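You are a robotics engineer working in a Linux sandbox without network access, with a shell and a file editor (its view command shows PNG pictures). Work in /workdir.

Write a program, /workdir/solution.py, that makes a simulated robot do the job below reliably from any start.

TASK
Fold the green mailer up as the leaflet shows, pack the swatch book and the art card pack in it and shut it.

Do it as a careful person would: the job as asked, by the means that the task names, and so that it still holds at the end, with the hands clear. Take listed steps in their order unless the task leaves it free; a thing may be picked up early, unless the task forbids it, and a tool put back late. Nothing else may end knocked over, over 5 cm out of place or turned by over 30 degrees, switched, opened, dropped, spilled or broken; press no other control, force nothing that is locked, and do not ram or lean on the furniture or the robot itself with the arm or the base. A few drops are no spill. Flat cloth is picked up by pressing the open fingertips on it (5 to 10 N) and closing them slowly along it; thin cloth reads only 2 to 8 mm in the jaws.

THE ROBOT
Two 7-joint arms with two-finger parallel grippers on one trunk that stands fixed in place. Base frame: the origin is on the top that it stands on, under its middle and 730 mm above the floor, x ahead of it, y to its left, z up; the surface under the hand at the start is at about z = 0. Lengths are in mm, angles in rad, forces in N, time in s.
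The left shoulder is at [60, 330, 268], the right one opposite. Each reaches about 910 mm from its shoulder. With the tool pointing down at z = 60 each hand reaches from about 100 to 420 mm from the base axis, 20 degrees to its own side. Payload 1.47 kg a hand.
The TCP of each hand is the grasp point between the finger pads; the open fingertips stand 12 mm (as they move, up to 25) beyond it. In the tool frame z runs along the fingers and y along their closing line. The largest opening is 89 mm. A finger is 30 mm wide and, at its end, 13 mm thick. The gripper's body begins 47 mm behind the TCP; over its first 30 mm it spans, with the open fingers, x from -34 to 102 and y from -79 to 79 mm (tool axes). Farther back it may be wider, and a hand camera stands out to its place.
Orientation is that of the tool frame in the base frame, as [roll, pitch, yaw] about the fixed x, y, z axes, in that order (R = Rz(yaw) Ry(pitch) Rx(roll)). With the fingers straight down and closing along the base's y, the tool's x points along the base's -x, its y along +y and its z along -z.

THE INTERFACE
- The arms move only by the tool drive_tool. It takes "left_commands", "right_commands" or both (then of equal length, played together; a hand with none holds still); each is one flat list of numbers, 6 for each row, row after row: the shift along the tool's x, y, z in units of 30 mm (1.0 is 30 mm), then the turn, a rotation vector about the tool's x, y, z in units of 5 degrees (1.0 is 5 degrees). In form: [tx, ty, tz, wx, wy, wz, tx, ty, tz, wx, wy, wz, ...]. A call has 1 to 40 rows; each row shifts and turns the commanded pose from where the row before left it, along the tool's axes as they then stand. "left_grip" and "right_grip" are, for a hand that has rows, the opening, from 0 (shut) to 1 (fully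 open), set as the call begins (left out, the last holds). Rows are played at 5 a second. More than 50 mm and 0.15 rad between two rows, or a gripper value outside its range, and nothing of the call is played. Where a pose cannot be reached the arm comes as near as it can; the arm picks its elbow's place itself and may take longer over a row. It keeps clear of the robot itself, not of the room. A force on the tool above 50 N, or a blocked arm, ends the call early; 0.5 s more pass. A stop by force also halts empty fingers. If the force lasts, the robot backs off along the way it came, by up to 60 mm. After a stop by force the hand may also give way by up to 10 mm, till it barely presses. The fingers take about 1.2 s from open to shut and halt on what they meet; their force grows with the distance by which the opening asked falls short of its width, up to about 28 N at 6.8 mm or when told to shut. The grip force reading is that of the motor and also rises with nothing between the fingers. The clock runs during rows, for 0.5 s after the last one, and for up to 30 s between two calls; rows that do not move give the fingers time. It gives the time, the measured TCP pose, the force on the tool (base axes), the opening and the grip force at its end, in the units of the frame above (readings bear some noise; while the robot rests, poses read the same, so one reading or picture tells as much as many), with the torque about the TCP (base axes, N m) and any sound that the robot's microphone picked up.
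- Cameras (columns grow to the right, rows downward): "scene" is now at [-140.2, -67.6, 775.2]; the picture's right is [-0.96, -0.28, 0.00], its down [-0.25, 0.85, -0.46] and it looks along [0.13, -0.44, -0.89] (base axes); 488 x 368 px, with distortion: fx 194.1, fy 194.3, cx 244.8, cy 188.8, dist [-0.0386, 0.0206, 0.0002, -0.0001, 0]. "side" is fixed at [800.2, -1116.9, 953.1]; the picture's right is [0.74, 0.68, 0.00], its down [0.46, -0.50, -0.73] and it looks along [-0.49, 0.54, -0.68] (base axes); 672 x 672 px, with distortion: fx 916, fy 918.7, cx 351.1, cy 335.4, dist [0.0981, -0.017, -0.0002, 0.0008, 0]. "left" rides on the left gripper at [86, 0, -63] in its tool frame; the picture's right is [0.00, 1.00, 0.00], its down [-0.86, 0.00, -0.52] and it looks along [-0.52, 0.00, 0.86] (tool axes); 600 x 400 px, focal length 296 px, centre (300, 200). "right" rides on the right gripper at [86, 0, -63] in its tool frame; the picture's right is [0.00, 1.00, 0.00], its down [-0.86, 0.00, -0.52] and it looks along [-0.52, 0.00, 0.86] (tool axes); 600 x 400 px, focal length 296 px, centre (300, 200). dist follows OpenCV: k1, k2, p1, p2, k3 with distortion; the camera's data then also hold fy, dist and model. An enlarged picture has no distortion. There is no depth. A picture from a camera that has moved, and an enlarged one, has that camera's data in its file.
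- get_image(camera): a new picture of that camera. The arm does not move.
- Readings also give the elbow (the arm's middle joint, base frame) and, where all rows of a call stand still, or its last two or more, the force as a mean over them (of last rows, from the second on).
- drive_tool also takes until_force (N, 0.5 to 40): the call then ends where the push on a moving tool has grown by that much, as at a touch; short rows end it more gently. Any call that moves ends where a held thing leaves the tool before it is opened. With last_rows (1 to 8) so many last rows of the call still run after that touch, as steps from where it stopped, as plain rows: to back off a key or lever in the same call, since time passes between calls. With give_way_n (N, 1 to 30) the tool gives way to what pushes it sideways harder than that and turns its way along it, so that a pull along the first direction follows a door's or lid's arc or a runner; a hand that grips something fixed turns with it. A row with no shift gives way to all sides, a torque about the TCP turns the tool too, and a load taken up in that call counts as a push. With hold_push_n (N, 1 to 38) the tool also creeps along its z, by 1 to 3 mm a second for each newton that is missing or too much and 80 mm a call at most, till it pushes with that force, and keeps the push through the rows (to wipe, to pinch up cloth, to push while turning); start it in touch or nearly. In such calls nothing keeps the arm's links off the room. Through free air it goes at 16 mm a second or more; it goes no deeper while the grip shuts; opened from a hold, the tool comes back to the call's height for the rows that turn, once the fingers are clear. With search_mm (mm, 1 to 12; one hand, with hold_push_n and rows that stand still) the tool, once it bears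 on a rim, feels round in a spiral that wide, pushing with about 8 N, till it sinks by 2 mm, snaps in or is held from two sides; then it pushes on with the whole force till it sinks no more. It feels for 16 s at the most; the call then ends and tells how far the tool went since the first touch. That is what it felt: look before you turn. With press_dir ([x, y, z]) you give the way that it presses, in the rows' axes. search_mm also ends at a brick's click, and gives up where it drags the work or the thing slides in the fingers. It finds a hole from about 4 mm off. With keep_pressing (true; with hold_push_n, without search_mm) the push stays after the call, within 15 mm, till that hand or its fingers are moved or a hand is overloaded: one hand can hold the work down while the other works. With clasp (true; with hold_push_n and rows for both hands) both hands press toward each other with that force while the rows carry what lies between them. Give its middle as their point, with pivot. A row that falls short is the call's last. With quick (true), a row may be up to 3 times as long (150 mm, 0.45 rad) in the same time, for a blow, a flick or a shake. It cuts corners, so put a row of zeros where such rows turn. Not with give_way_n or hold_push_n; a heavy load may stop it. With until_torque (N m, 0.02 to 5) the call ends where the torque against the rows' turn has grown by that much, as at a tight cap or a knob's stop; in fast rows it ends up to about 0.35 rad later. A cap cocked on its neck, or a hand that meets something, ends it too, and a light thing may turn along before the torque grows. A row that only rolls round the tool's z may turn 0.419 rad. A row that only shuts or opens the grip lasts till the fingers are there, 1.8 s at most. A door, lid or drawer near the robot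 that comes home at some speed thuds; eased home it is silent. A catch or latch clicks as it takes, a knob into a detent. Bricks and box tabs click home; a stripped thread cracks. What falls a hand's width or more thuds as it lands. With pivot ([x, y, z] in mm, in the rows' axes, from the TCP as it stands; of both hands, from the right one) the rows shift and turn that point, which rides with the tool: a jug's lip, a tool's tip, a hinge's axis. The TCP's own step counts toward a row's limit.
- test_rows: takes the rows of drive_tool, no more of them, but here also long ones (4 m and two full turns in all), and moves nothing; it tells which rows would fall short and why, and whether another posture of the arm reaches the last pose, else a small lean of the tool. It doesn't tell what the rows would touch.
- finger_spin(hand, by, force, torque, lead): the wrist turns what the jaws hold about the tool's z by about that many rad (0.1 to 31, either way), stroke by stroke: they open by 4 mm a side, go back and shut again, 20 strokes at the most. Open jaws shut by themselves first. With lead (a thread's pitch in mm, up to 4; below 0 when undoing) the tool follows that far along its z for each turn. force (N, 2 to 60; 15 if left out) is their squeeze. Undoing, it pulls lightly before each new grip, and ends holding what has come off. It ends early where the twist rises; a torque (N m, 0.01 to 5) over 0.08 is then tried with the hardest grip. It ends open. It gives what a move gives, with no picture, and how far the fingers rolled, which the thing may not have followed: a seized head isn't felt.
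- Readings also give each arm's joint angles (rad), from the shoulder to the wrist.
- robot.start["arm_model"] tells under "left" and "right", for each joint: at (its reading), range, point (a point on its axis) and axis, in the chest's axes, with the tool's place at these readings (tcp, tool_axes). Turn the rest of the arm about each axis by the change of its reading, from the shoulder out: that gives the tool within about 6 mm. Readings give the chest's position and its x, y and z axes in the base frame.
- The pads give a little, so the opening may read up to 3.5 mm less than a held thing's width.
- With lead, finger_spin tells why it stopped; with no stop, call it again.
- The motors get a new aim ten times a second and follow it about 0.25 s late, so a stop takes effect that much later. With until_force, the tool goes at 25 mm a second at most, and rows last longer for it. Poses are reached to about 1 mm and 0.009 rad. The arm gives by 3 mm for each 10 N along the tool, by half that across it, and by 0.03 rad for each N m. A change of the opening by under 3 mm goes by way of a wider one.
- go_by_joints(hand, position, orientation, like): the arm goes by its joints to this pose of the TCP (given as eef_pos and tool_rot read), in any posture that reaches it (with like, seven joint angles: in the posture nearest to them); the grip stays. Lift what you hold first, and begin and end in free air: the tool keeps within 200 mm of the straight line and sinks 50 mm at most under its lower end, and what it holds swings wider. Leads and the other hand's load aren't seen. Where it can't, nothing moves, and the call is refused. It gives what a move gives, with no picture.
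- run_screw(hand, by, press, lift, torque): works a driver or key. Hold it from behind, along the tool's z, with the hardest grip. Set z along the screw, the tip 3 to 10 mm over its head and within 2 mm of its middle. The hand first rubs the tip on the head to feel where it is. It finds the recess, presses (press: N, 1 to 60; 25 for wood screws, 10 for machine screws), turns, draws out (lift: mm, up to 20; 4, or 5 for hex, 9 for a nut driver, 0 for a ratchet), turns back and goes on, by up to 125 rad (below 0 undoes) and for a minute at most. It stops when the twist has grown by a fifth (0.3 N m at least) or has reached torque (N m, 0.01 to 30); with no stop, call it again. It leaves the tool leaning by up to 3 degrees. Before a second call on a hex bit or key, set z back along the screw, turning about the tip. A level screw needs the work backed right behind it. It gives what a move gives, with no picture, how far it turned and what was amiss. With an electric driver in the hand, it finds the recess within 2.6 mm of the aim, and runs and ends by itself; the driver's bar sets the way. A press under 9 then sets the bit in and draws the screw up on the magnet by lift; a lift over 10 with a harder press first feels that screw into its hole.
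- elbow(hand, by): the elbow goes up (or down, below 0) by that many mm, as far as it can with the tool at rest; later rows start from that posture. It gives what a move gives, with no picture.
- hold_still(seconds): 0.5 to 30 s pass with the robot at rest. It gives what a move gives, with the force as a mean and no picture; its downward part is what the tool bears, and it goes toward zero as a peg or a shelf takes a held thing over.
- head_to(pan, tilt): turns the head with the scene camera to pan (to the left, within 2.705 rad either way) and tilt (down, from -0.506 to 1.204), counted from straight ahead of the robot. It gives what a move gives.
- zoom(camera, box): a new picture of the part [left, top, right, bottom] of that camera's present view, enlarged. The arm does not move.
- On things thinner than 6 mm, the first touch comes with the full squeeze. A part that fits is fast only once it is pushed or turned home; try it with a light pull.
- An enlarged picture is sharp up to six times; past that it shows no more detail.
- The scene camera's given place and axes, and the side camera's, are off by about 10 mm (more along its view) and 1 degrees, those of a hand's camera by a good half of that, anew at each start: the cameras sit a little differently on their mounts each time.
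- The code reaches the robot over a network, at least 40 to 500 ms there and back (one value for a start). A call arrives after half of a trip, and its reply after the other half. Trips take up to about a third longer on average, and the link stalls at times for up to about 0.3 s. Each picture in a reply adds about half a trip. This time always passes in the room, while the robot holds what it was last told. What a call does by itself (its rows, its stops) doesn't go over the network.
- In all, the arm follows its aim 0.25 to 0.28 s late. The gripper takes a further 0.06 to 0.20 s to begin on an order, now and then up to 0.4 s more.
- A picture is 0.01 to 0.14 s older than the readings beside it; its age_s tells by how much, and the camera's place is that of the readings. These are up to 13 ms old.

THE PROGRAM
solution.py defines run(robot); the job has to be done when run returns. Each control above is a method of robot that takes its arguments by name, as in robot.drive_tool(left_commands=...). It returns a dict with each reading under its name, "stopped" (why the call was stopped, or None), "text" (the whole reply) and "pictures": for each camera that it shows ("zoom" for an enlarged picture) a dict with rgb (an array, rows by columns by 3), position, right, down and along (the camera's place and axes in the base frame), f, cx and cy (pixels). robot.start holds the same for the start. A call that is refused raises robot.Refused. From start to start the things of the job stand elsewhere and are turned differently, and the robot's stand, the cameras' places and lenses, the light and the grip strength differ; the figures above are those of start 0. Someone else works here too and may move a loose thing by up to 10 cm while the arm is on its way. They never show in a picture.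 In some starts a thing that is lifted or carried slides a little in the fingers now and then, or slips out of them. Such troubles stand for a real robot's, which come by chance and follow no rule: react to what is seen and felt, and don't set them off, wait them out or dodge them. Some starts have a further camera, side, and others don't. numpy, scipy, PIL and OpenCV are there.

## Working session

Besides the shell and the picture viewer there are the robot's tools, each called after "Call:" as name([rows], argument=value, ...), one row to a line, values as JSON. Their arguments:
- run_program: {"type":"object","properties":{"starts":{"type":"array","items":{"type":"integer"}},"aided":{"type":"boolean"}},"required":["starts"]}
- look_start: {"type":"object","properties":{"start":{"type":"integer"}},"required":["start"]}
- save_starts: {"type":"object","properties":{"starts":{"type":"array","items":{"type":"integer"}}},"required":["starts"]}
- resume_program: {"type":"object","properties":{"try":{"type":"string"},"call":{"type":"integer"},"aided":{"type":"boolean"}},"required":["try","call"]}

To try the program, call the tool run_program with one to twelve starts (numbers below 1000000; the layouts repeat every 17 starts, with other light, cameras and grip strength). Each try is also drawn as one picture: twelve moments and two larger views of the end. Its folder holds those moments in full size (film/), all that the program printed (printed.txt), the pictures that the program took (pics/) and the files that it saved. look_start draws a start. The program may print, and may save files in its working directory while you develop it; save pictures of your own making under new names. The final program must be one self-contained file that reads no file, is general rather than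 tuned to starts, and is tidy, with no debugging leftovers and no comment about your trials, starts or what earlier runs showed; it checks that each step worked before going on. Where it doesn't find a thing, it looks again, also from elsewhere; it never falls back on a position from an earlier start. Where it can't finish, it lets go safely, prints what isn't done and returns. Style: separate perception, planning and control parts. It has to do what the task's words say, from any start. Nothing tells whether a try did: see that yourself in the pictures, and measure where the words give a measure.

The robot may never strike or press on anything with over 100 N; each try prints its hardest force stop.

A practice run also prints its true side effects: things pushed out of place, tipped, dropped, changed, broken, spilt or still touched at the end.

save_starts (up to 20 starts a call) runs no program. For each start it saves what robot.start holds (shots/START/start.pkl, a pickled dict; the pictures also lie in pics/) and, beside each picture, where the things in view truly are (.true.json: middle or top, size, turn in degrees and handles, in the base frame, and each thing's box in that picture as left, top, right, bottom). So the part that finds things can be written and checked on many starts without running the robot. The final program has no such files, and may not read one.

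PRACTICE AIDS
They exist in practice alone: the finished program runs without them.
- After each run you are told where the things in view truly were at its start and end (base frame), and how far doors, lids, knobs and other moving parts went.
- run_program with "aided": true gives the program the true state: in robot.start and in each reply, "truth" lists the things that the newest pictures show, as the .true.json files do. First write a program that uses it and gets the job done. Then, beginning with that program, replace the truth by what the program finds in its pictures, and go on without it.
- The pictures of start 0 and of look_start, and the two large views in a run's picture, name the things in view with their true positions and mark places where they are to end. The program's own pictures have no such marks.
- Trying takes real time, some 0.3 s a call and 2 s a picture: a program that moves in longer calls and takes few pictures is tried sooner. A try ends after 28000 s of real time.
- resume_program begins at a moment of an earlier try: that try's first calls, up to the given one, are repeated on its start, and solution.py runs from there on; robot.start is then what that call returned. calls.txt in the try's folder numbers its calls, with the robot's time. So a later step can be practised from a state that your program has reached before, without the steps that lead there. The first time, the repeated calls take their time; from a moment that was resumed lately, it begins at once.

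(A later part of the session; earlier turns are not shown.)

View /workdir/v/m.png

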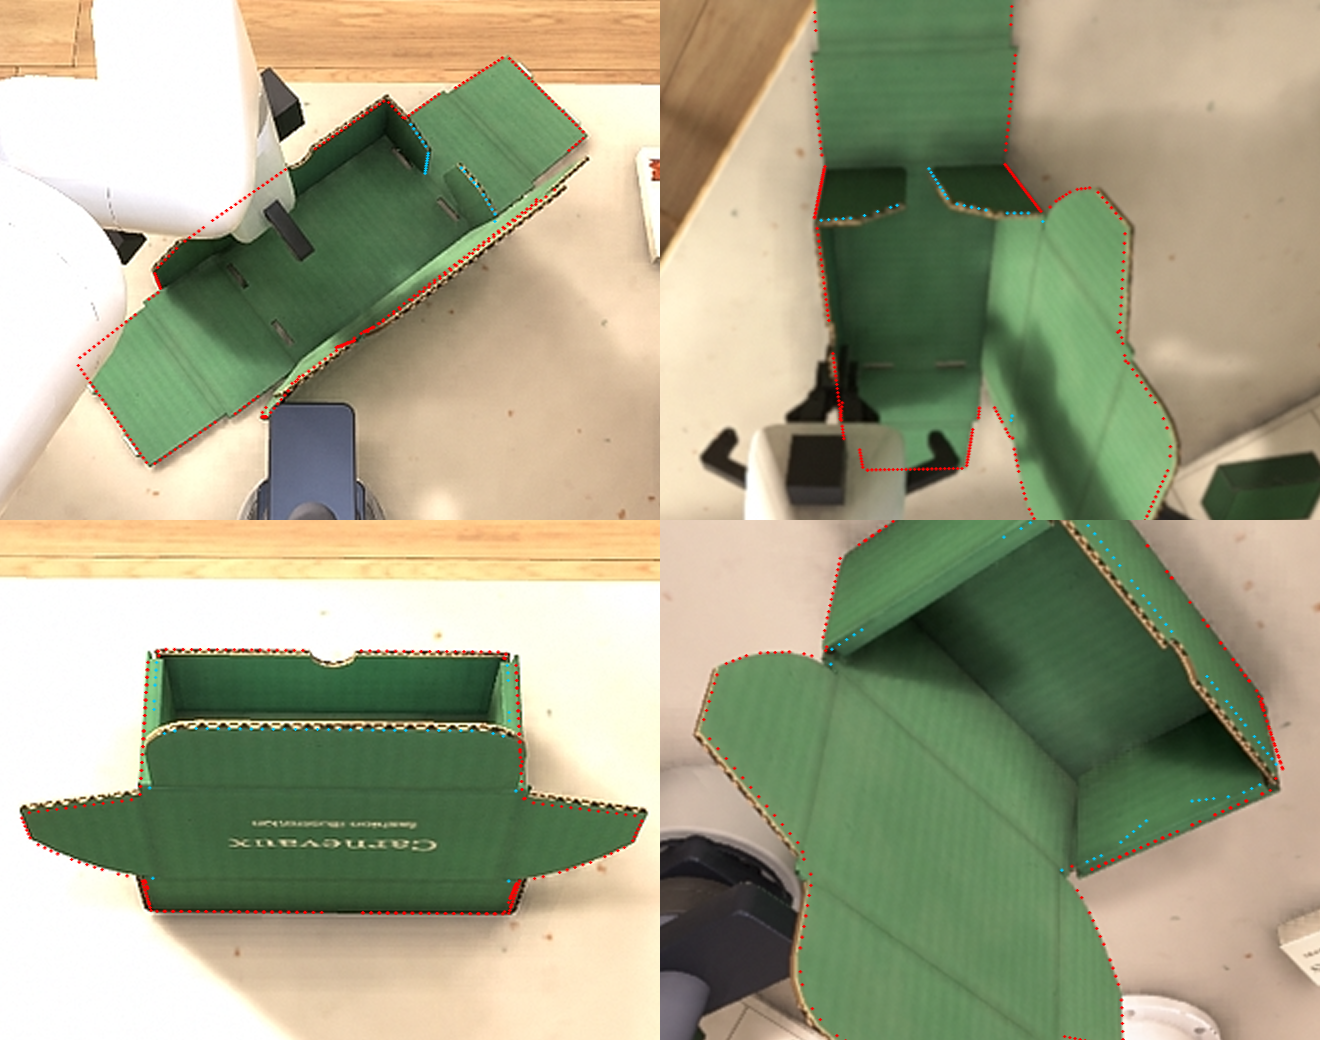

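```bash
cd /workdir; ls; wc -l src/*.py dv/*.py; cat mk; cat src/00_geometry.py src/10_models.py
```

```text
L.py
dev.py
dv
ev.py
exp.py
lg
lib0.py
lib1.py
lib2.py
lib3.py
lib4.py
lib5.py
lib6.py
mk
model.py
mont.py
pics
pr
runs
s1.py
seq.py
shots
solution.py
src
src_076
start0
sw.py
t1.py
t2.py
t3.py
t4.py
t5.py
t6.py
t7.py
t8.py
tab.py
v
   122 src/00_geometry.py
   216 src/10_models.py
   106 src/20_views.py
   242 src/22_mailer_sight.py
   140 src/24_item_sight.py
   231 src/30_postures.py
   296 src/32_ways.py
   197 src/34_layout.py
   151 src/40_body.py
    36 src/42_sight.py
   164 src/44_hands.py
   310 src/50_steps.py
   112 dv/aided.py
    21 dv/drag.py
    64 dv/dry.py
    17 dv/job_reach.py
    21 dv/job_survey.py
    27 dv/reach.py
     5 dv/res.py
     6 dv/sub.py
    21 dv/t_cal.py
    29 dv/t_fit.py
    18 dv/t_item.py
    29 dv/t_item2.py
   105 dv/tools.py
    19 dv/v_fit.py
    16 dv/x_drag.py
  2721 total
cat src/*.py "$@" > solution.py
"""Fold the green mailer, pack the swatch book and the art card pack in it, and shut it.

Parts: geometry, models, perception, planning, control, and the job itself.
Lengths are in mm and angles in degrees, joint angles in rad. Poses are 4 x 4 matrices.
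An arm or a side of the box is +1 (left) or -1 (right).
"""
from contextlib import suppress
from dataclasses import dataclass, field, replace
from functools import partial
from itertools import product

import cv2
import numpy as np
from numpy.linalg import inv, norm
from scipy.linalg import block_diag
from scipy.spatial import ConvexHull
from scipy.spatial.transform import Rotation


class Trouble(Exception):
    """A step could not be planned or did not go as planned."""


# ======================================================================================
# Geometry
# ======================================================================================

X, Y, Z = np.eye(3)


def unit(v):
    return np.asarray(v, float) / norm(v)


def turn(axis, angle):
    return Rotation.from_rotvec(np.asarray(axis, float) * np.radians(angle)).as_matrix()


def heading(angle):
    return np.array([np.cos(np.radians(angle)), np.sin(np.radians(angle)), 0.0])


def bearing(v):
    return np.degrees(np.arctan2(v[1], v[0]))


def wrap(angle, period=360):
    return (angle + period / 2) % period - period / 2


def pose(axes=np.eye(3), position=(0, 0, 0)):
    out = np.eye(4)
    out[:3, :3], out[:3, 3] = axes, position
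    return out


def flat_pose(x, y, yaw):
    return pose(turn(Z, yaw), (x, y, 0))


def turn_about(point, axis, angle):
    axes = turn(axis, angle)
    return pose(axes, point - axes @ point)


def moved(frame, shift):
    return pose(frame[:3, :3], frame[:3, 3] + shift)


def placed(axes, point, feature):
    """The pose with these axes that brings its own point `feature` to `point`."""
    return pose(axes, np.asarray(point, float) - axes @ np.asarray(feature, float))


def apply(frame, points):
    return np.asarray(points, float) @ frame[:3, :3].T + frame[:3, 3]


def axes_from(z, y):
    z = unit(z)
    y = unit(y - z * np.dot(y, z))
    return np.column_stack([np.cross(y, z), y, z])


def difference(a, b):
    """Shift (base axes) and rotation vector (a's axes) that lead from pose a to pose b."""
    return b[:3, 3] - a[:3, 3], Rotation.from_matrix(a[:3, :3].T @ b[:3, :3]).as_rotvec()


def apart(a, b):
    """How far two poses are from each other, with a turn counted at an arm of 100 mm."""
    shift, spin = difference(a, b)
    return norm(shift) + 100 * norm(spin)


def subdivided(way, step, angle):
    """The way with poses put in between, at most `step` mm and `angle` rad apart."""
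    out = [way[0]]
    for a, b in zip(way, way[1:]):
        shift, spin = difference(a, b)
        n = max(1, int(np.ceil(max(norm(shift) / step, norm(spin) / angle) - 1e-6)))
        parts = np.arange(1, n + 1)[:, None] / n
        spins = Rotation.from_rotvec(parts * spin).as_matrix()
        out += [pose(a[:3, :3] @ r, a[:3, 3] + k * shift) for r, k in zip(spins, parts)]
    return out


def segment_distance(points, a, b):
    along = np.clip((points - a) @ (b - a) / np.dot(b - a, b - a), 0, 1)
    return norm(points - a - along[..., None] * (b - a), axis=-1)


def block_corners(block):
    return np.array(list(product(block[0:2], block[2:4], block[4:6])), float)


def block_distance(points, blocks):
    """Signed distance of each point to the nearest block (x0, x1, y0, y1, z0, z1)."""
    out = np.maximum(blocks[:, 0::2] - points[..., None, :], points[..., None, :] - blocks[:, 1::2])
    return (norm(np.maximum(out, 0), axis=-1) + np.minimum(out.max(-1), 0)).min(-1)


# ======================================================================================
# Models: the robot
# ======================================================================================

ARM_NAME = {1: "left", -1: "right"}
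LINKS = np.array([[0, 0, 0], [0, 0, 0], [0, 0, 293], [52.5, 0, 0], [-77.5, 0, 342.5],
                  [0, 0, 0], [-76, 0, 97]], float)
FLANGE_TO_TCP = 149.8
JOINT_LOW = np.array([-3.054, -2.024, -3.054, -0.052, -3.054, -1.658, -3.054])
JOINT_HIGH = np.array([3.054, 2.059, 3.054, 3.159, 3.054, 3.106, 3.054])
FULL_OPENING = 89.0
HAND_CAMERA = np.array([86.0, 0, -63])
MAST = [(np.array([0.0, 0, 0]), np.array([0.0, 0, 55]), 47),
        (np.array([-65.0, 0, 78]), np.array([52.0, 0, 78]), 34),
        (np.array([10.0, 0, 90]), np.array([-150.0, 0, 700]), 22)]


def shoulder(arm):
    return np.array([60.0, 330.0 * arm, 268.0])


def column(arm):
    """The fixed post under a shoulder as a capsule."""
    return shoulder(arm) * [1, 1, 0], shoulder(arm), 63


def kinematics(arm, joints):
    """Tool axes, TCP, joint axes and joint points for a batch of postures (n x 7)."""
    n = len(joints)
    axes, point = np.tile(np.eye(3), (n, 1, 1)), np.tile(shoulder(arm), (n, 1))
    joint_axes, joint_points = np.empty((n, 7, 3)), np.empty((n, 7, 3))
    cos, sin = np.cos(joints)[..., None], np.sin(joints)[..., None]
    for i in range(7):
        point = point + axes @ LINKS[i]
        a, b, about, sign = (2, 0, 1, 1) if i % 2 else (0, 1, 2, -arm)
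        joint_axes[:, i], joint_points[:, i] = sign * axes[:, :, about], point
        u, v = axes[:, :, a].copy(), axes[:, :, b].copy()
        axes[:, :, a] = cos[:, i] * u + sign * sin[:, i] * v
        axes[:, :, b] = cos[:, i] * v - sign * sin[:, i] * u
    return axes * [-1, -1, 1], point + axes[:, :, 2] * FLANGE_TO_TCP, joint_axes, joint_points


def arm_balls(arm, joints):
    """Centres (n x k x 3) and radii of balls that fill an arm from shoulder to palm."""
    axes, tcp, joint_axes, points = kinematics(arm, joints)
    side, tool = -arm * joint_axes, axes[:, :, 2]
    forearm = points[:, 5] - 250 * side[:, 4]
    spine = [(points[:, 1], 0, 0), (points[:, 1] + 75 * side[:, 1], 54, 1),
             (points[:, 1] + 130 * side[:, 2], 58, 2), (points[:, 2] - 80 * side[:, 2], 55, 2),
             (points[:, 3] + 50 * side[:, 3], 52, 2), (points[:, 3] - 70 * side[:, 3], 50, 3),
             (forearm - 50 * side[:, 3], 50, 3), (forearm + 90 * side[:, 4], 48, 2),
             (points[:, 5] - 70 * side[:, 5] - 70 * side[:, 4], 40, 3), (points[:, 5] - 60 * side[:, 5], 42, 2),
             (points[:, 5] + 35 * side[:, 5], 48, 2), (points[:, 6] - 100 * tool, 46, 2), (tcp - 105 * tool, 48, 4)]
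    centres, radii = [], []
    for (a, _, _), (b, radius, count) in zip(spine, spine[1:]):
        centres += [a + k / count * (b - a) for k in range(1, count + 1)]
        radii += [radius] * count
    return np.stack(centres, 1), np.array(radii, float)


def tip_length(opening):
    """How far the fingertips stand beyond the TCP."""
    return np.sqrt(55 ** 2 - (opening / 2 - 8.985) ** 2) - 29.84


TIP = tip_length(0)


def hand_blocks(opening):
    """The gripper with its camera as blocks in the tool frame."""
    t, o = tip_length(opening), opening / 2
    blocks = [[-22, 28, -51, 51, -100, -47], [-31, 36, -52, 52, -165, -100], [-56, -30, -15, 15, -124, -80],
              [70, 108, -15, 15, -100, -50], [31, 80, -8, 8, -130, -85]]
    finger = [(16, o, o + 6.3, t - 40, t), (8, o, o + 13, t - 40, t - 8), (14, o, o + 16, t - 55, t - 40),
              (14, o + 4, o + 30, t - 68, t - 54), (7, 64, 85, -76, -44), (7, 50, 70, -90, -72)]
    for side, (x, y0, y1, z0, z1) in product((1, -1), finger):
        blocks.append([-x, x, *sorted((side * y0, side * y1)), z0, z1])
    return np.array(blocks, float)


def hand_balls(axes, tcp, opening):
    """Centres (n x k x 3) and radii of balls that fill the gripper at n poses."""
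    t, o = tip_length(opening), opening / 2
    balls = [(0, 0, -75, 42), (-40, 0, -100, 24), (55, 0, -105, 20), (89, 0, -75, 28)]
    for side in (1, -1):
        balls += [(0, side * (o + 3), t - 14, 15), (0, side * (o + 8), t - 45, 18), (0, side * 62, -62, 24)]
    balls = np.array(balls)
    return balls[:, :3] @ axes.transpose(0, 2, 1) + tcp[:, None], balls[:, 3]


def all_balls(arm, joints, opening):
    """Centres and radii of the balls that fill an arm and its hand in one posture."""
    parts = arm_balls(arm, joints[None]), hand_balls(*kinematics(arm, joints[None])[:2], opening)
    return np.vstack([centres[0] for centres, _ in parts]), np.concatenate([radii for _, radii in parts])


# ======================================================================================
# Models: the mailer and the things that go in it
# ======================================================================================
# The mailer's frame lies under the middle of its base: x along the long side, y toward
# the lid. Each panel is described where it lies in the flat blank.

CARD = 3.0
HALF_LENGTH, HALF_DEPTH = 88.3, 54.0
FRONT_EDGE, LID_CREASE, TUCK_CREASE, TUCK_EDGE = -114.0, 115.2, 219.5, 274.0
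EAR_CREASE, WING_CREASE, FLAP_EDGE = 84.8, 77.0, 217.4
BLANK_MIDDLE = np.array([0.0, 45, 0])
SIDE_PANELS = ("outer", "top", "inner")

# Each thing's frame lies under its middle, with x along its long side.
ITEMS = ("swatch book", "art card pack")
ITEM_SIZE = np.array([92.0, 53.0, 17.5])
ITEM_POINTS = np.array(list(product(np.linspace(-0.5, 0.5, 7), np.linspace(-0.5, 0.5, 4), (0, 1)))) * ITEM_SIZE


@dataclass
class Panel:
    parent: str
    hinge: np.ndarray
    axis: np.ndarray
    outline: np.ndarray

    def samples(self, step):
        """Points that cover the panel's middle plane, its rim included."""
        low, high = self.outline.min(0), self.outline.max(0)
        contour = self.outline.astype(np.float32)
        points = [p for p in product(np.arange(low[0], high[0], step), np.arange(low[1], high[1], step))
                  if cv2.pointPolygonTest(contour, p, False) > 0]
        for a, b in zip(self.outline, np.roll(self.outline, -1, 0)):
            points += list(np.linspace(a, b, int(norm(b - a) / step) + 1, endpoint=False))
        return np.column_stack([points, np.full(len(points), CARD / 2)])


def sided(name, side):
    return f"{name} {ARM_NAME[side]}"


def make_panels():
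    """The panels, parents first, with outlines that run counter-clockwise."""
    def panel(parent, hinge, axis, outline):
        outline = np.array(outline, float)
        if cv2.contourArea(outline.astype(np.float32), True) < 0:
            outline = outline[::-1]
        return Panel(parent, np.array([*hinge, CARD / 2]), axis, outline)

    def symmetric(half, flip):
        return half + [tuple(np.multiply(p, flip)) for p in half[::-1]]

    def across(*half):
        return symmetric(list(half), (-1, 1))

    panels = {
        "base": panel("", (0, 0), X, across((HALF_LENGTH, -HALF_DEPTH), (HALF_LENGTH, HALF_DEPTH))),
        "front": panel("base", (0, -HALF_DEPTH), -X, across(
            (EAR_CREASE, -HALF_DEPTH), (EAR_CREASE, FRONT_EDGE), (10, FRONT_EDGE), (8.5, -108.5), (3.5, -104.5))),
        "back": panel("base", (0, HALF_DEPTH), X, across((EAR_CREASE, HALF_DEPTH), (EAR_CREASE, LID_CREASE))),
        "lid": panel("back", (0, LID_CREASE), X, across((WING_CREASE, LID_CREASE), (WING_CREASE, TUCK_CREASE))),
        "tuck": panel("lid", (0, TUCK_CREASE), X, across((72, TUCK_CREASE), (72, 255), (67, 267.5), (55, TUCK_EDGE))),
    }
    ear = [(EAR_CREASE, 56), (134.3, 56), (134.3, 97.5), (109.3, 110.8), (EAR_CREASE, 113)]
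    wing = [(WING_CREASE, 117), (88, 119.5), (99, 126.5), (117, 145), (128.3, 163), (128.3, 194.3), (WING_CREASE, 212)]
    inner = [(156.1, 51.2), (215, 48.3)]
    for side in (1, -1):
        for name, parent, outline in (
                ("back ear", "back", ear),
                ("front ear", "front", [(x, -y) for x, y in ear]),
                ("wing", "lid", wing),
                ("outer", "base", symmetric([(HALF_LENGTH, 55), (149.3, 55)], (1, -1))),
                ("top", sided("outer", side), symmetric([(149.3, 51), (156.1, 51)], (1, -1))),
                ("inner", sided("top", side), symmetric(inner, (1, -1)))):
            panels[sided(name, side)] = panel(parent, (side * outline[0][0], 0), -side * Y,
                                              [(side * x, y) for x, y in outline])
    return panels


PANELS = make_panels()
FOLDS = list(PANELS)[1:]
PANEL_POINTS = {name: panel.samples(12) for name, panel in PANELS.items()}
BLANK_POINTS = np.vstack([panel.samples(25) for panel in PANELS.values()])


def panel_frame(name, folds):
    """Takes a panel from its place in the flat blank to its place at these folds."""
    panel = PANELS[name]
    if not panel.parent:
        return np.eye(4)
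    return panel_frame(panel.parent, folds) @ turn_about(panel.hinge, panel.axis, folds.get(name, 0))


@dataclass
class Mailer:
    frame: np.ndarray
    folds: dict = field(default_factory=lambda: dict.fromkeys(FOLDS, 0.0))

    @property
    def centre(self):
        return self.frame[:3, 3]

    @property
    def yaw(self):
        return bearing(self.frame[:3, 0])

    def folded(self, folds):
        return Mailer(self.frame, {**self.folds, **folds})

    def frames(self):
        out = {}
        for name, panel in PANELS.items():
            out[name] = (out[panel.parent] @ turn_about(panel.hinge, panel.axis, self.folds[name])
                         if panel.parent else self.frame)
        return np.array(list(out.values()))

    def points(self):
        return np.vstack([apply(frame, PANEL_POINTS[name]) for name, frame in zip(PANELS, self.frames())])
```

```bash
cd /workdir; cat src/20_views.py src/22_mailer_sight.py
```

```text
# ======================================================================================
# Perception: pictures
# ======================================================================================

GREEN = 0.045


def small_motion(vector):
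    """A shift in mm and a rotation vector in degrees as a pose."""
    return pose(Rotation.from_rotvec(np.radians(vector[3:])).as_matrix(), vector[:3])


def sample(image, pixels):
    """The image's values at any array of pixel places; nan outside it."""
    flat = pixels.reshape(-1, 2).astype(np.float32)
    padded = np.vstack([flat, np.zeros((-len(flat) % 256 or 256, 2), np.float32)]).reshape(-1, 256, 2)
    values = cv2.remap(image, padded, None, cv2.INTER_LINEAR, borderMode=cv2.BORDER_CONSTANT,
                       borderValue=(np.nan,) * 4)
    return values.reshape(-1, *image.shape[2:])[:len(flat)].reshape(pixels.shape[:-1] + image.shape[2:])


def fill(image, polygon, value=1):
    cv2.fillPoly(image, [np.round(np.clip(polygon, -5000, 5000) * 16).astype(np.int32)], value, shift=4)


class Seats:
    """How each camera sits on its mount (a shift and a turn in its own axes), and how well that is known."""

    CAMERAS = ("left", "right", "scene")

    def __init__(self):
        self.values = np.zeros(18)
        self.knowledge = np.diag(np.array(2 * [2.5, 2.5, 6, 0.35, 0.35, 0.35] + [5.5, 5.5, 13, 0.6, 0.6, 0.6]) ** -2)

    def part(self, camera):
        return slice(6 * self.CAMERAS.index(camera), 6 * self.CAMERAS.index(camera) + 6)


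class View:
    """One picture without distortion, with its camera's place and what of the robot stands in it."""

    def __init__(self, camera, picture, seats, balls, blocks):
        self.camera, self.seats = camera, seats
        self.rgb = np.asarray(picture["rgb"], np.float32)
        self.stated = pose(np.column_stack([picture[k] for k in ("right", "down", "along")]), picture["position"])
        self.focal, self.middle = picture["f"], np.array([picture["cx"], picture["cy"]]) - 0.5
        self.refresh()
        red, green, blue = cv2.split(cv2.GaussianBlur(self.rgb, (0, 0), 0.8))
        self.green = (green - np.maximum(red, blue)) / (red + green + blue + 40)
        self.tint = green - red
        self.lines = cv2.morphologyEx(np.clip(self.green, -GREEN, 2 * GREEN), cv2.MORPH_BLACKHAT, np.ones((9, 9))) / GREEN
        self.robot_depth = self.draw_robot(balls, blocks)

    def refresh(self):
        """Takes over what is known by now of how the camera sits on its mount."""
        self.frame = self.stated @ small_motion(self.seats.values[self.seats.part(self.camera)])

    @property
    def place(self):
        return self.frame[:3, 3]

    @property
    def shape(self):
        return self.rgb.shape[:2]

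    def local(self, points):
        return (points - self.place) @ self.frame[:3, :3]

    def project(self, points):
        local = self.local(points)
        return local[..., :2] / np.maximum(local[..., 2:], 5) * self.focal + self.middle

    def on_level(self, pixels, height):
        """Where the rays through pixels meet a level plane."""
        flat = (np.asarray(pixels, float) - self.middle) / self.focal
        rays = np.concatenate([flat, np.ones_like(flat[..., :1])], -1) @ self.frame[:3, :3].T
        return self.place + rays * (height - self.place[2]) / np.minimum(rays[..., 2:], -1e-3)

    def shows(self, points):
        pixels = self.project(points)
        return ((pixels > 2) & (pixels < np.array(self.shape[::-1]) - 3)).all(-1) & (self.local(points)[..., 2] > 40)

    def draw_robot(self, balls, blocks):
        """For each pixel, how far off the nearest part of the robot is that may cover it."""
        ring = np.array([heading(a) for a in range(0, 360, 30)])
        shapes = list(blocks)
        for centre, radius in zip(*balls):
            ray = centre - self.place
            if norm(ray) > radius + 40:
                shapes.append(centre + 1.12 * (radius + 4) * ring @ axes_from(ray, [0.1, 0.7, 0.7] * np.ones(3)).T)
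        depth = np.full(self.shape, np.inf, np.float32)
        for shape in sorted(shapes, key=lambda points: -norm(points.mean(0) - self.place)):
            if self.local(shape)[:, 2].min() > 8:
                hull = cv2.convexHull(self.project(shape).astype(np.float32))[:, 0]
                fill(depth, hull, float(norm(shape.mean(0) - self.place)))
        return cv2.erode(depth, np.ones((9, 9), np.uint8))

    def evidence(self, point, covers=()):
        """+1 where the picture is green, -1 where it is not, 0 where things near `point` may be hidden."""
        out = np.where(self.robot_depth < norm(point - self.place) + 130, 0, -1).astype(np.float32)
        for corners in covers:
            fill(out, cv2.convexHull(self.project(corners).astype(np.float32))[:, 0], 0)
        out[self.green > GREEN] = 1
        return out


# ======================================================================================
# Perception: the mailer
# ======================================================================================

def find_blank(views):
    """The flat blank from its green outline anywhere on the table, and the share of it that shows."""
    step, half = 6.0, 54
    xs, ys = np.arange(-380, 760, step), np.arange(-1000, 1000, step)
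    grid = np.stack([*np.meshgrid(xs, ys), np.full((len(ys), len(xs)), CARD)], -1)
    votes = np.zeros(grid.shape[:2], np.float32)
    for view in views:
        votes += np.nan_to_num(sample(view.evidence(np.array([600.0, 0, -200])), view.project(grid))) * view.shows(grid)
    votes = np.clip(votes, -1, 1)
    best = (-np.inf, None)
    for yaw in range(0, 360, 4):
        shape = np.zeros((2 * half + 1,) * 2, np.float32)
        for panel in PANELS.values():
            fill(shape, panel.outline @ turn(Z, yaw)[:2, :2].T / step + half)
        rim = cv2.dilate(shape, np.ones((9, 9), np.uint8)) - shape
        scores = cv2.matchTemplate(votes, shape - rim * 0.7, cv2.TM_CCORR) / (shape.sum() + 0.7 * rim.sum())
        row, col = np.unravel_index(scores.argmax(), scores.shape)
        if scores[row, col] > best[0]:
            best = (scores[row, col], flat_pose(xs[col + half], ys[row + half], yaw))
    return Mailer(best[1]), best[0]


def make_rims(step=4.0):
    """Points along the panels' outlines: place, direction, panel, and whether the card is cut there."""
    rims = []
    for index, (name, panel) in enumerate(PANELS.items()):
        joined = [other.outline.astype(np.float32) for key, other in PANELS.items()
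                  if key == panel.parent or other.parent == name]
        for a, b in zip(panel.outline, np.roll(panel.outline, -1, 0)):
            along = unit(b - a)
            for place in np.linspace(a, b, int(norm(b - a) / step) + 1)[1:-1]:
                beyond = tuple(place + (along[1], -along[0]))
                rims.append((place, along, index, all(cv2.pointPolygonTest(o, beyond, False) < 0 for o in joined)))
    return [np.array(part) for part in zip(*rims)]


def lineage(name):
    """A panel's fold and the folds that carry it."""
    return [name] + lineage(PANELS[name].parent) if PANELS[name].parent else []


RIM_PLACES, RIM_DIRECTIONS, RIM_PANELS, RIM_IS_CUT = make_rims()
PANEL_BOUNDS = np.array([ConvexHull(panel.outline).equations.take(range(10), 0, mode="wrap") for panel in PANELS.values()])
CARRIES = {fold: np.array([fold in lineage(name) for name in PANELS]) for fold in FOLDS}


@dataclass
class Marks:
    """Points of the model that should show as an edge or a line, with their pixels and normals there."""
    points: np.ndarray
    pixels: np.ndarray
    normals: np.ndarray
    panels: np.ndarray

    def __getitem__(self, keep):
        return Marks(self.points[keep], self.pixels[keep], self.normals[keep], self.panels[keep])

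    def across(self, image, offsets):
        return sample(image, self.pixels[:, None] + self.normals[:, None] * np.asarray(offsets, float)[..., None])


def silhouette(view, frames, shrink=1):
    canvas = np.zeros([n // shrink for n in view.shape], np.float32)
    for frame, panel in zip(frames, PANELS.values()):
        seen_face = frame[:3, 3] + frame[:3, 2] * CARD * ((view.place - frame[:3, 3]) @ frame[:3, 2] > 0)
        fill(canvas, (view.project(panel.outline @ frame[:3, :2].T + seen_face) + 0.5) / shrink - 0.5)
    return canvas


def is_behind_card(view, frames, points, own_panels):
    rays = (points - view.place) @ frames[:, :3, :3]
    eyes = np.einsum("ki,kij->kj", view.place - frames[:, :3, 3], frames[:, :3, :3])[:, None]
    shares = (CARD / 2 - eyes[..., 2:]) / (rays[..., 2:] + 1e-9)
    hits = (eyes + shares * rays)[..., :2]
    inside = (hits @ PANEL_BOUNDS[..., :2].transpose(0, 2, 1) + PANEL_BOUNDS[:, None, :, 2]).max(2) < 2
    return (inside & (shares[..., 0] < 0.99) & (np.arange(len(frames))[:, None] != own_panels)).any(0)


def expected_marks(view, frames, cover, shrink=1, panels=None):
    """Where green should end in the picture, and where cut edges should show as lines within it."""
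    chosen = slice(None) if panels is None else panels[RIM_PANELS]
    own = frames[RIM_PANELS[chosen], :3]
    inward = own[..., 2]
    along = np.einsum("nij,nj->ni", own[..., :2], RIM_DIRECTIONS[chosen])
    middle = np.einsum("nij,nj->ni", own[..., :2], RIM_PLACES[chosen]) + own[..., 3] + inward * CARD / 2
    sense = np.sign(((view.place - middle) * inward).sum(1))[:, None]
    face = middle + sense * inward * CARD / 2 * RIM_IS_CUT[chosen, None]
    pixels = view.project(face)
    ahead = view.project(face + along) - pixels
    normals = sense * np.column_stack([-ahead[:, 1], ahead[:, 0]]) / (norm(ahead, axis=1)[:, None] + 1e-9)
    edges = Marks(face, pixels, normals, RIM_PANELS[chosen])
    lines = replace(edges, points=middle, pixels=view.project(middle))
    shrunk = replace(edges, pixels=(pixels + 0.5) / shrink - 0.5)
    within, near, far = shrunk.across(cover, np.array([-2.5, 2.5, 6]) / shrink).T
    shown = view.shows(face) & (within > 0.9)
    is_wide = ((lines.pixels - pixels) * normals).sum(1) > 0.55
    is_free = sample(view.robot_depth, pixels) > norm(face - view.place, axis=1) + 60
    lines = lines[shown & (far > 0.9) & RIM_IS_CUT[chosen] & is_wide & is_free]
    return edges[shown & (near < 0.1) & (far < 0.1)], lines[~is_behind_card(view, frames, lines.points, lines.panels)]


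def centre_of(offsets, weights):
    weights = np.maximum(np.nan_to_num(weights), 0) ** 2 + 1e-6
    return (offsets * weights).sum(1) / weights.sum(1)


def edge_misses(view, evidence, edges, reach):
    """How far along each normal green really ends, within `reach` pixels; nan where it does not show."""
    offsets = np.arange(-reach - 3.0, reach + 3.5)
    profile = np.nan_to_num(edges.across(evidence, offsets))
    inside = (profile[:, :-5] > 0.5) & (profile[:, 1:-4] > 0.5) & (profile[:, 2:-3] > 0)
    outside = (profile[:, 3:-2] <= 0) & (profile[:, 4:-1] < -0.5) & (profile[:, 5:] < -0.5)
    places = offsets[2:-3] + 0.5
    distance = np.where(inside & outside, np.abs(places), np.inf)
    fine = places[distance.argmin(1), None] + np.arange(-2.5, 2.6, 0.5)
    exact = centre_of(fine[:, 1:] - 0.25, -np.diff(edges.across(view.tint, fine), axis=1))
    return np.where(np.isfinite(distance.min(1)), exact, np.nan)


def line_misses(view, lines, reach):
    """The same for cut edges, which show as lines that are not green."""
    offsets = np.arange(-reach - 1.0, reach + 1.5)
    profile = np.nan_to_num(lines.across(view.lines, offsets))
    is_peak = profile[:, 1:-1] >= np.maximum(np.maximum(profile[:, :-2], profile[:, 2:]), 0.6)
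    distance = np.where(is_peak, np.abs(offsets[1:-1]), np.inf)
    fine = offsets[1 + distance.argmin(1), None] + np.arange(-3, 3.1, 0.5)
    return np.where(np.isfinite(distance.min(1)), centre_of(fine, lines.across(view.lines, fine)), np.nan)


def seat_effects(view, marks):
    """Pixels that each mark moves along its normal per mm that it shifts, and per unit of the camera's seat."""
    local = view.local(marks.points)
    slope = np.column_stack([marks.normals, -(marks.normals * local[:, :2]).sum(1) / local[:, 2]])
    slope *= view.focal / local[:, 2:]
    return slope @ view.frame[:3, :3].T, np.hstack([-slope, np.radians(np.cross(slope, local))])


def turning_effect(pull, marks, axis, through):
    return np.radians((pull * np.cross(axis, marks.points - through)).sum(1))


def mailer_effects(pull, marks, frames):
    """The same per unit of the mailer's x, y and yaw and of each fold."""
    columns = [pull[:, 0], pull[:, 1], turning_effect(pull, marks, Z, frames[0, :3, 3])]
    for name, frame in zip(FOLDS, frames[1:]):
        axis, hinge = frame[:3, :3] @ PANELS[name].axis, apply(frame, PANELS[name].hinge)
        columns.append(CARRIES[name][marks.panels] * turning_effect(pull, marks, axis, hinge))
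    return np.column_stack(columns)


class MailerFit:
    """Fits the mailer's state (x, y, yaw and the folds) to some views of it.

    `doubt` is how far each part of the state may be off the guess; `covers` are things that hide green."""

    def __init__(self, views, guess, doubt, covers=()):
        self.views, self.doubt = views, np.asarray(doubt, float)
        self.guess = np.array([*guess.centre[:2], guess.yaw, *(guess.folds[name] for name in FOLDS)])
        self.state, self.spread, self.support = self.guess.copy(), self.doubt, 0.0
        self.evidence = [view.evidence(guess.centre, covers) for view in views]
        self.coarse = [cv2.resize(seen[:len(seen) // 2 * 2, :seen.shape[1] // 2 * 2], None, None, 0.5, 0.5, cv2.INTER_AREA)
                       for seen in self.evidence]
        self.soft_lines = [cv2.GaussianBlur(np.minimum(view.lines, 1.5), (0, 0), 1.5) for view in views]

    @property
    def mailer(self):
        return self.shaped(self.state)

    @staticmethod
    def shaped(state):
        return Mailer(flat_pose(*state[:3]), dict(zip(FOLDS, state[3:])))

    def score(self, state, panels=None):
        """Square centimetres of green that a state explains, with a bonus for the cut edges of some panels."""
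        frames, total = self.shaped(state).frames(), 0.0
        for view, seen, soft_lines in zip(self.views, self.coarse, self.soft_lines):
            cover = silhouette(view, frames, 2)
            total += (cover * seen).sum() * (0.2 * norm(view.place - frames[0, :3, 3]) / view.focal) ** 2
            if panels is not None:
                lines = expected_marks(view, frames, cover, 2, panels)[1]
                total += 0.8 * np.nansum(sample(soft_lines, lines.pixels) - 0.3)
        return total - np.log1p(((state - self.guess) / self.doubt) ** 2).sum()

    def slide(self, longest):
        """Moves the whole mailer in ever shorter steps to where it covers most green."""
        best, step = self.score(self.state), longest
        moves = np.eye(len(self.state))[:3] * [[1], [1], [0.4]]
        while step > 2.5:
            tried = [self.state + step * move for move in (*moves, *-moves)]
            scores = [self.score(state) for state in tried]
            if max(scores) > best:
                best, self.state = max(scores), tried[np.argmax(scores)]
            else:
                step /= 2

    def scan(self, fold):
        """Tries a fold at all its likely angles."""
        k = 3 + FOLDS.index(fold)
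        angles = self.state[k] + np.arange(-120, 121, 4)
        angles = angles[(np.abs(angles - self.guess[k]) < 4 * self.doubt[k]) & (angles > -45) & (angles < 135)]
        tried = [self.state] + [np.where(np.arange(len(self.state)) == k, angle, self.state) for angle in angles]
        self.state = max(tried, key=lambda state: self.score(state, CARRIES[fold]))

    def equations(self, reach):
        """For each view the weighted misses, and the effects on them of the state and of the camera's seat."""
        frames, found, due = self.mailer.frames(), 0, 1
        for view, seen in zip(self.views, self.evidence):
            edges, lines = expected_marks(view, frames, silhouette(view, frames))
            due += (np.abs(edges.across(seen, (-4, 4))) > 0.5).all(1).sum()
            misses = edge_misses(view, seen, edges, reach)
            found += (np.abs(misses) < 2).sum()
            self.support = found / due
            for marks, miss in ((edges, misses), (lines, line_misses(view, lines, min(reach, 6)))):
                marks, miss = marks[np.isfinite(miss)], miss[np.isfinite(miss)]
                weights = 0.5 / np.hypot(1, 3 * miss / reach)[:, None]
                pull, seat = seat_effects(view, marks)
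                yield view, weights[:, 0] * miss, weights * mailer_effects(pull, marks, frames), weights * seat

    def refine(self, reaches=(12, 8, 6, 4, 3, 3), calibrating=False):
        """Pulls the state onto the edges and lines; when calibrating, the cameras' seats too."""
        seats, own = self.views[0].seats, len(self.state)
        first = np.concatenate([self.guess, seats.values])
        known = block_diag(np.diag(self.doubt ** -2), seats.knowledge if calibrating else 1e12 * np.eye(18))
        for reach in reaches:
            normal, pull = known.copy(), known @ (first - np.concatenate([self.state, seats.values]))
            for view, misses, effects, seat in self.equations(reach):
                effects = np.hstack([effects, seat @ np.eye(18)[seats.part(view.camera)]])
                normal += effects.T @ effects
                pull += effects.T @ misses
            covariance = inv(normal)
            change = covariance @ pull
            self.state, self.spread = self.state + change[:own], np.sqrt(np.diag(covariance)[:own])
            if calibrating:
                seats.values, seats.knowledge = seats.values + change[own:], inv(covariance[own:, own:])
                for view in self.views:
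                    view.refresh()
```

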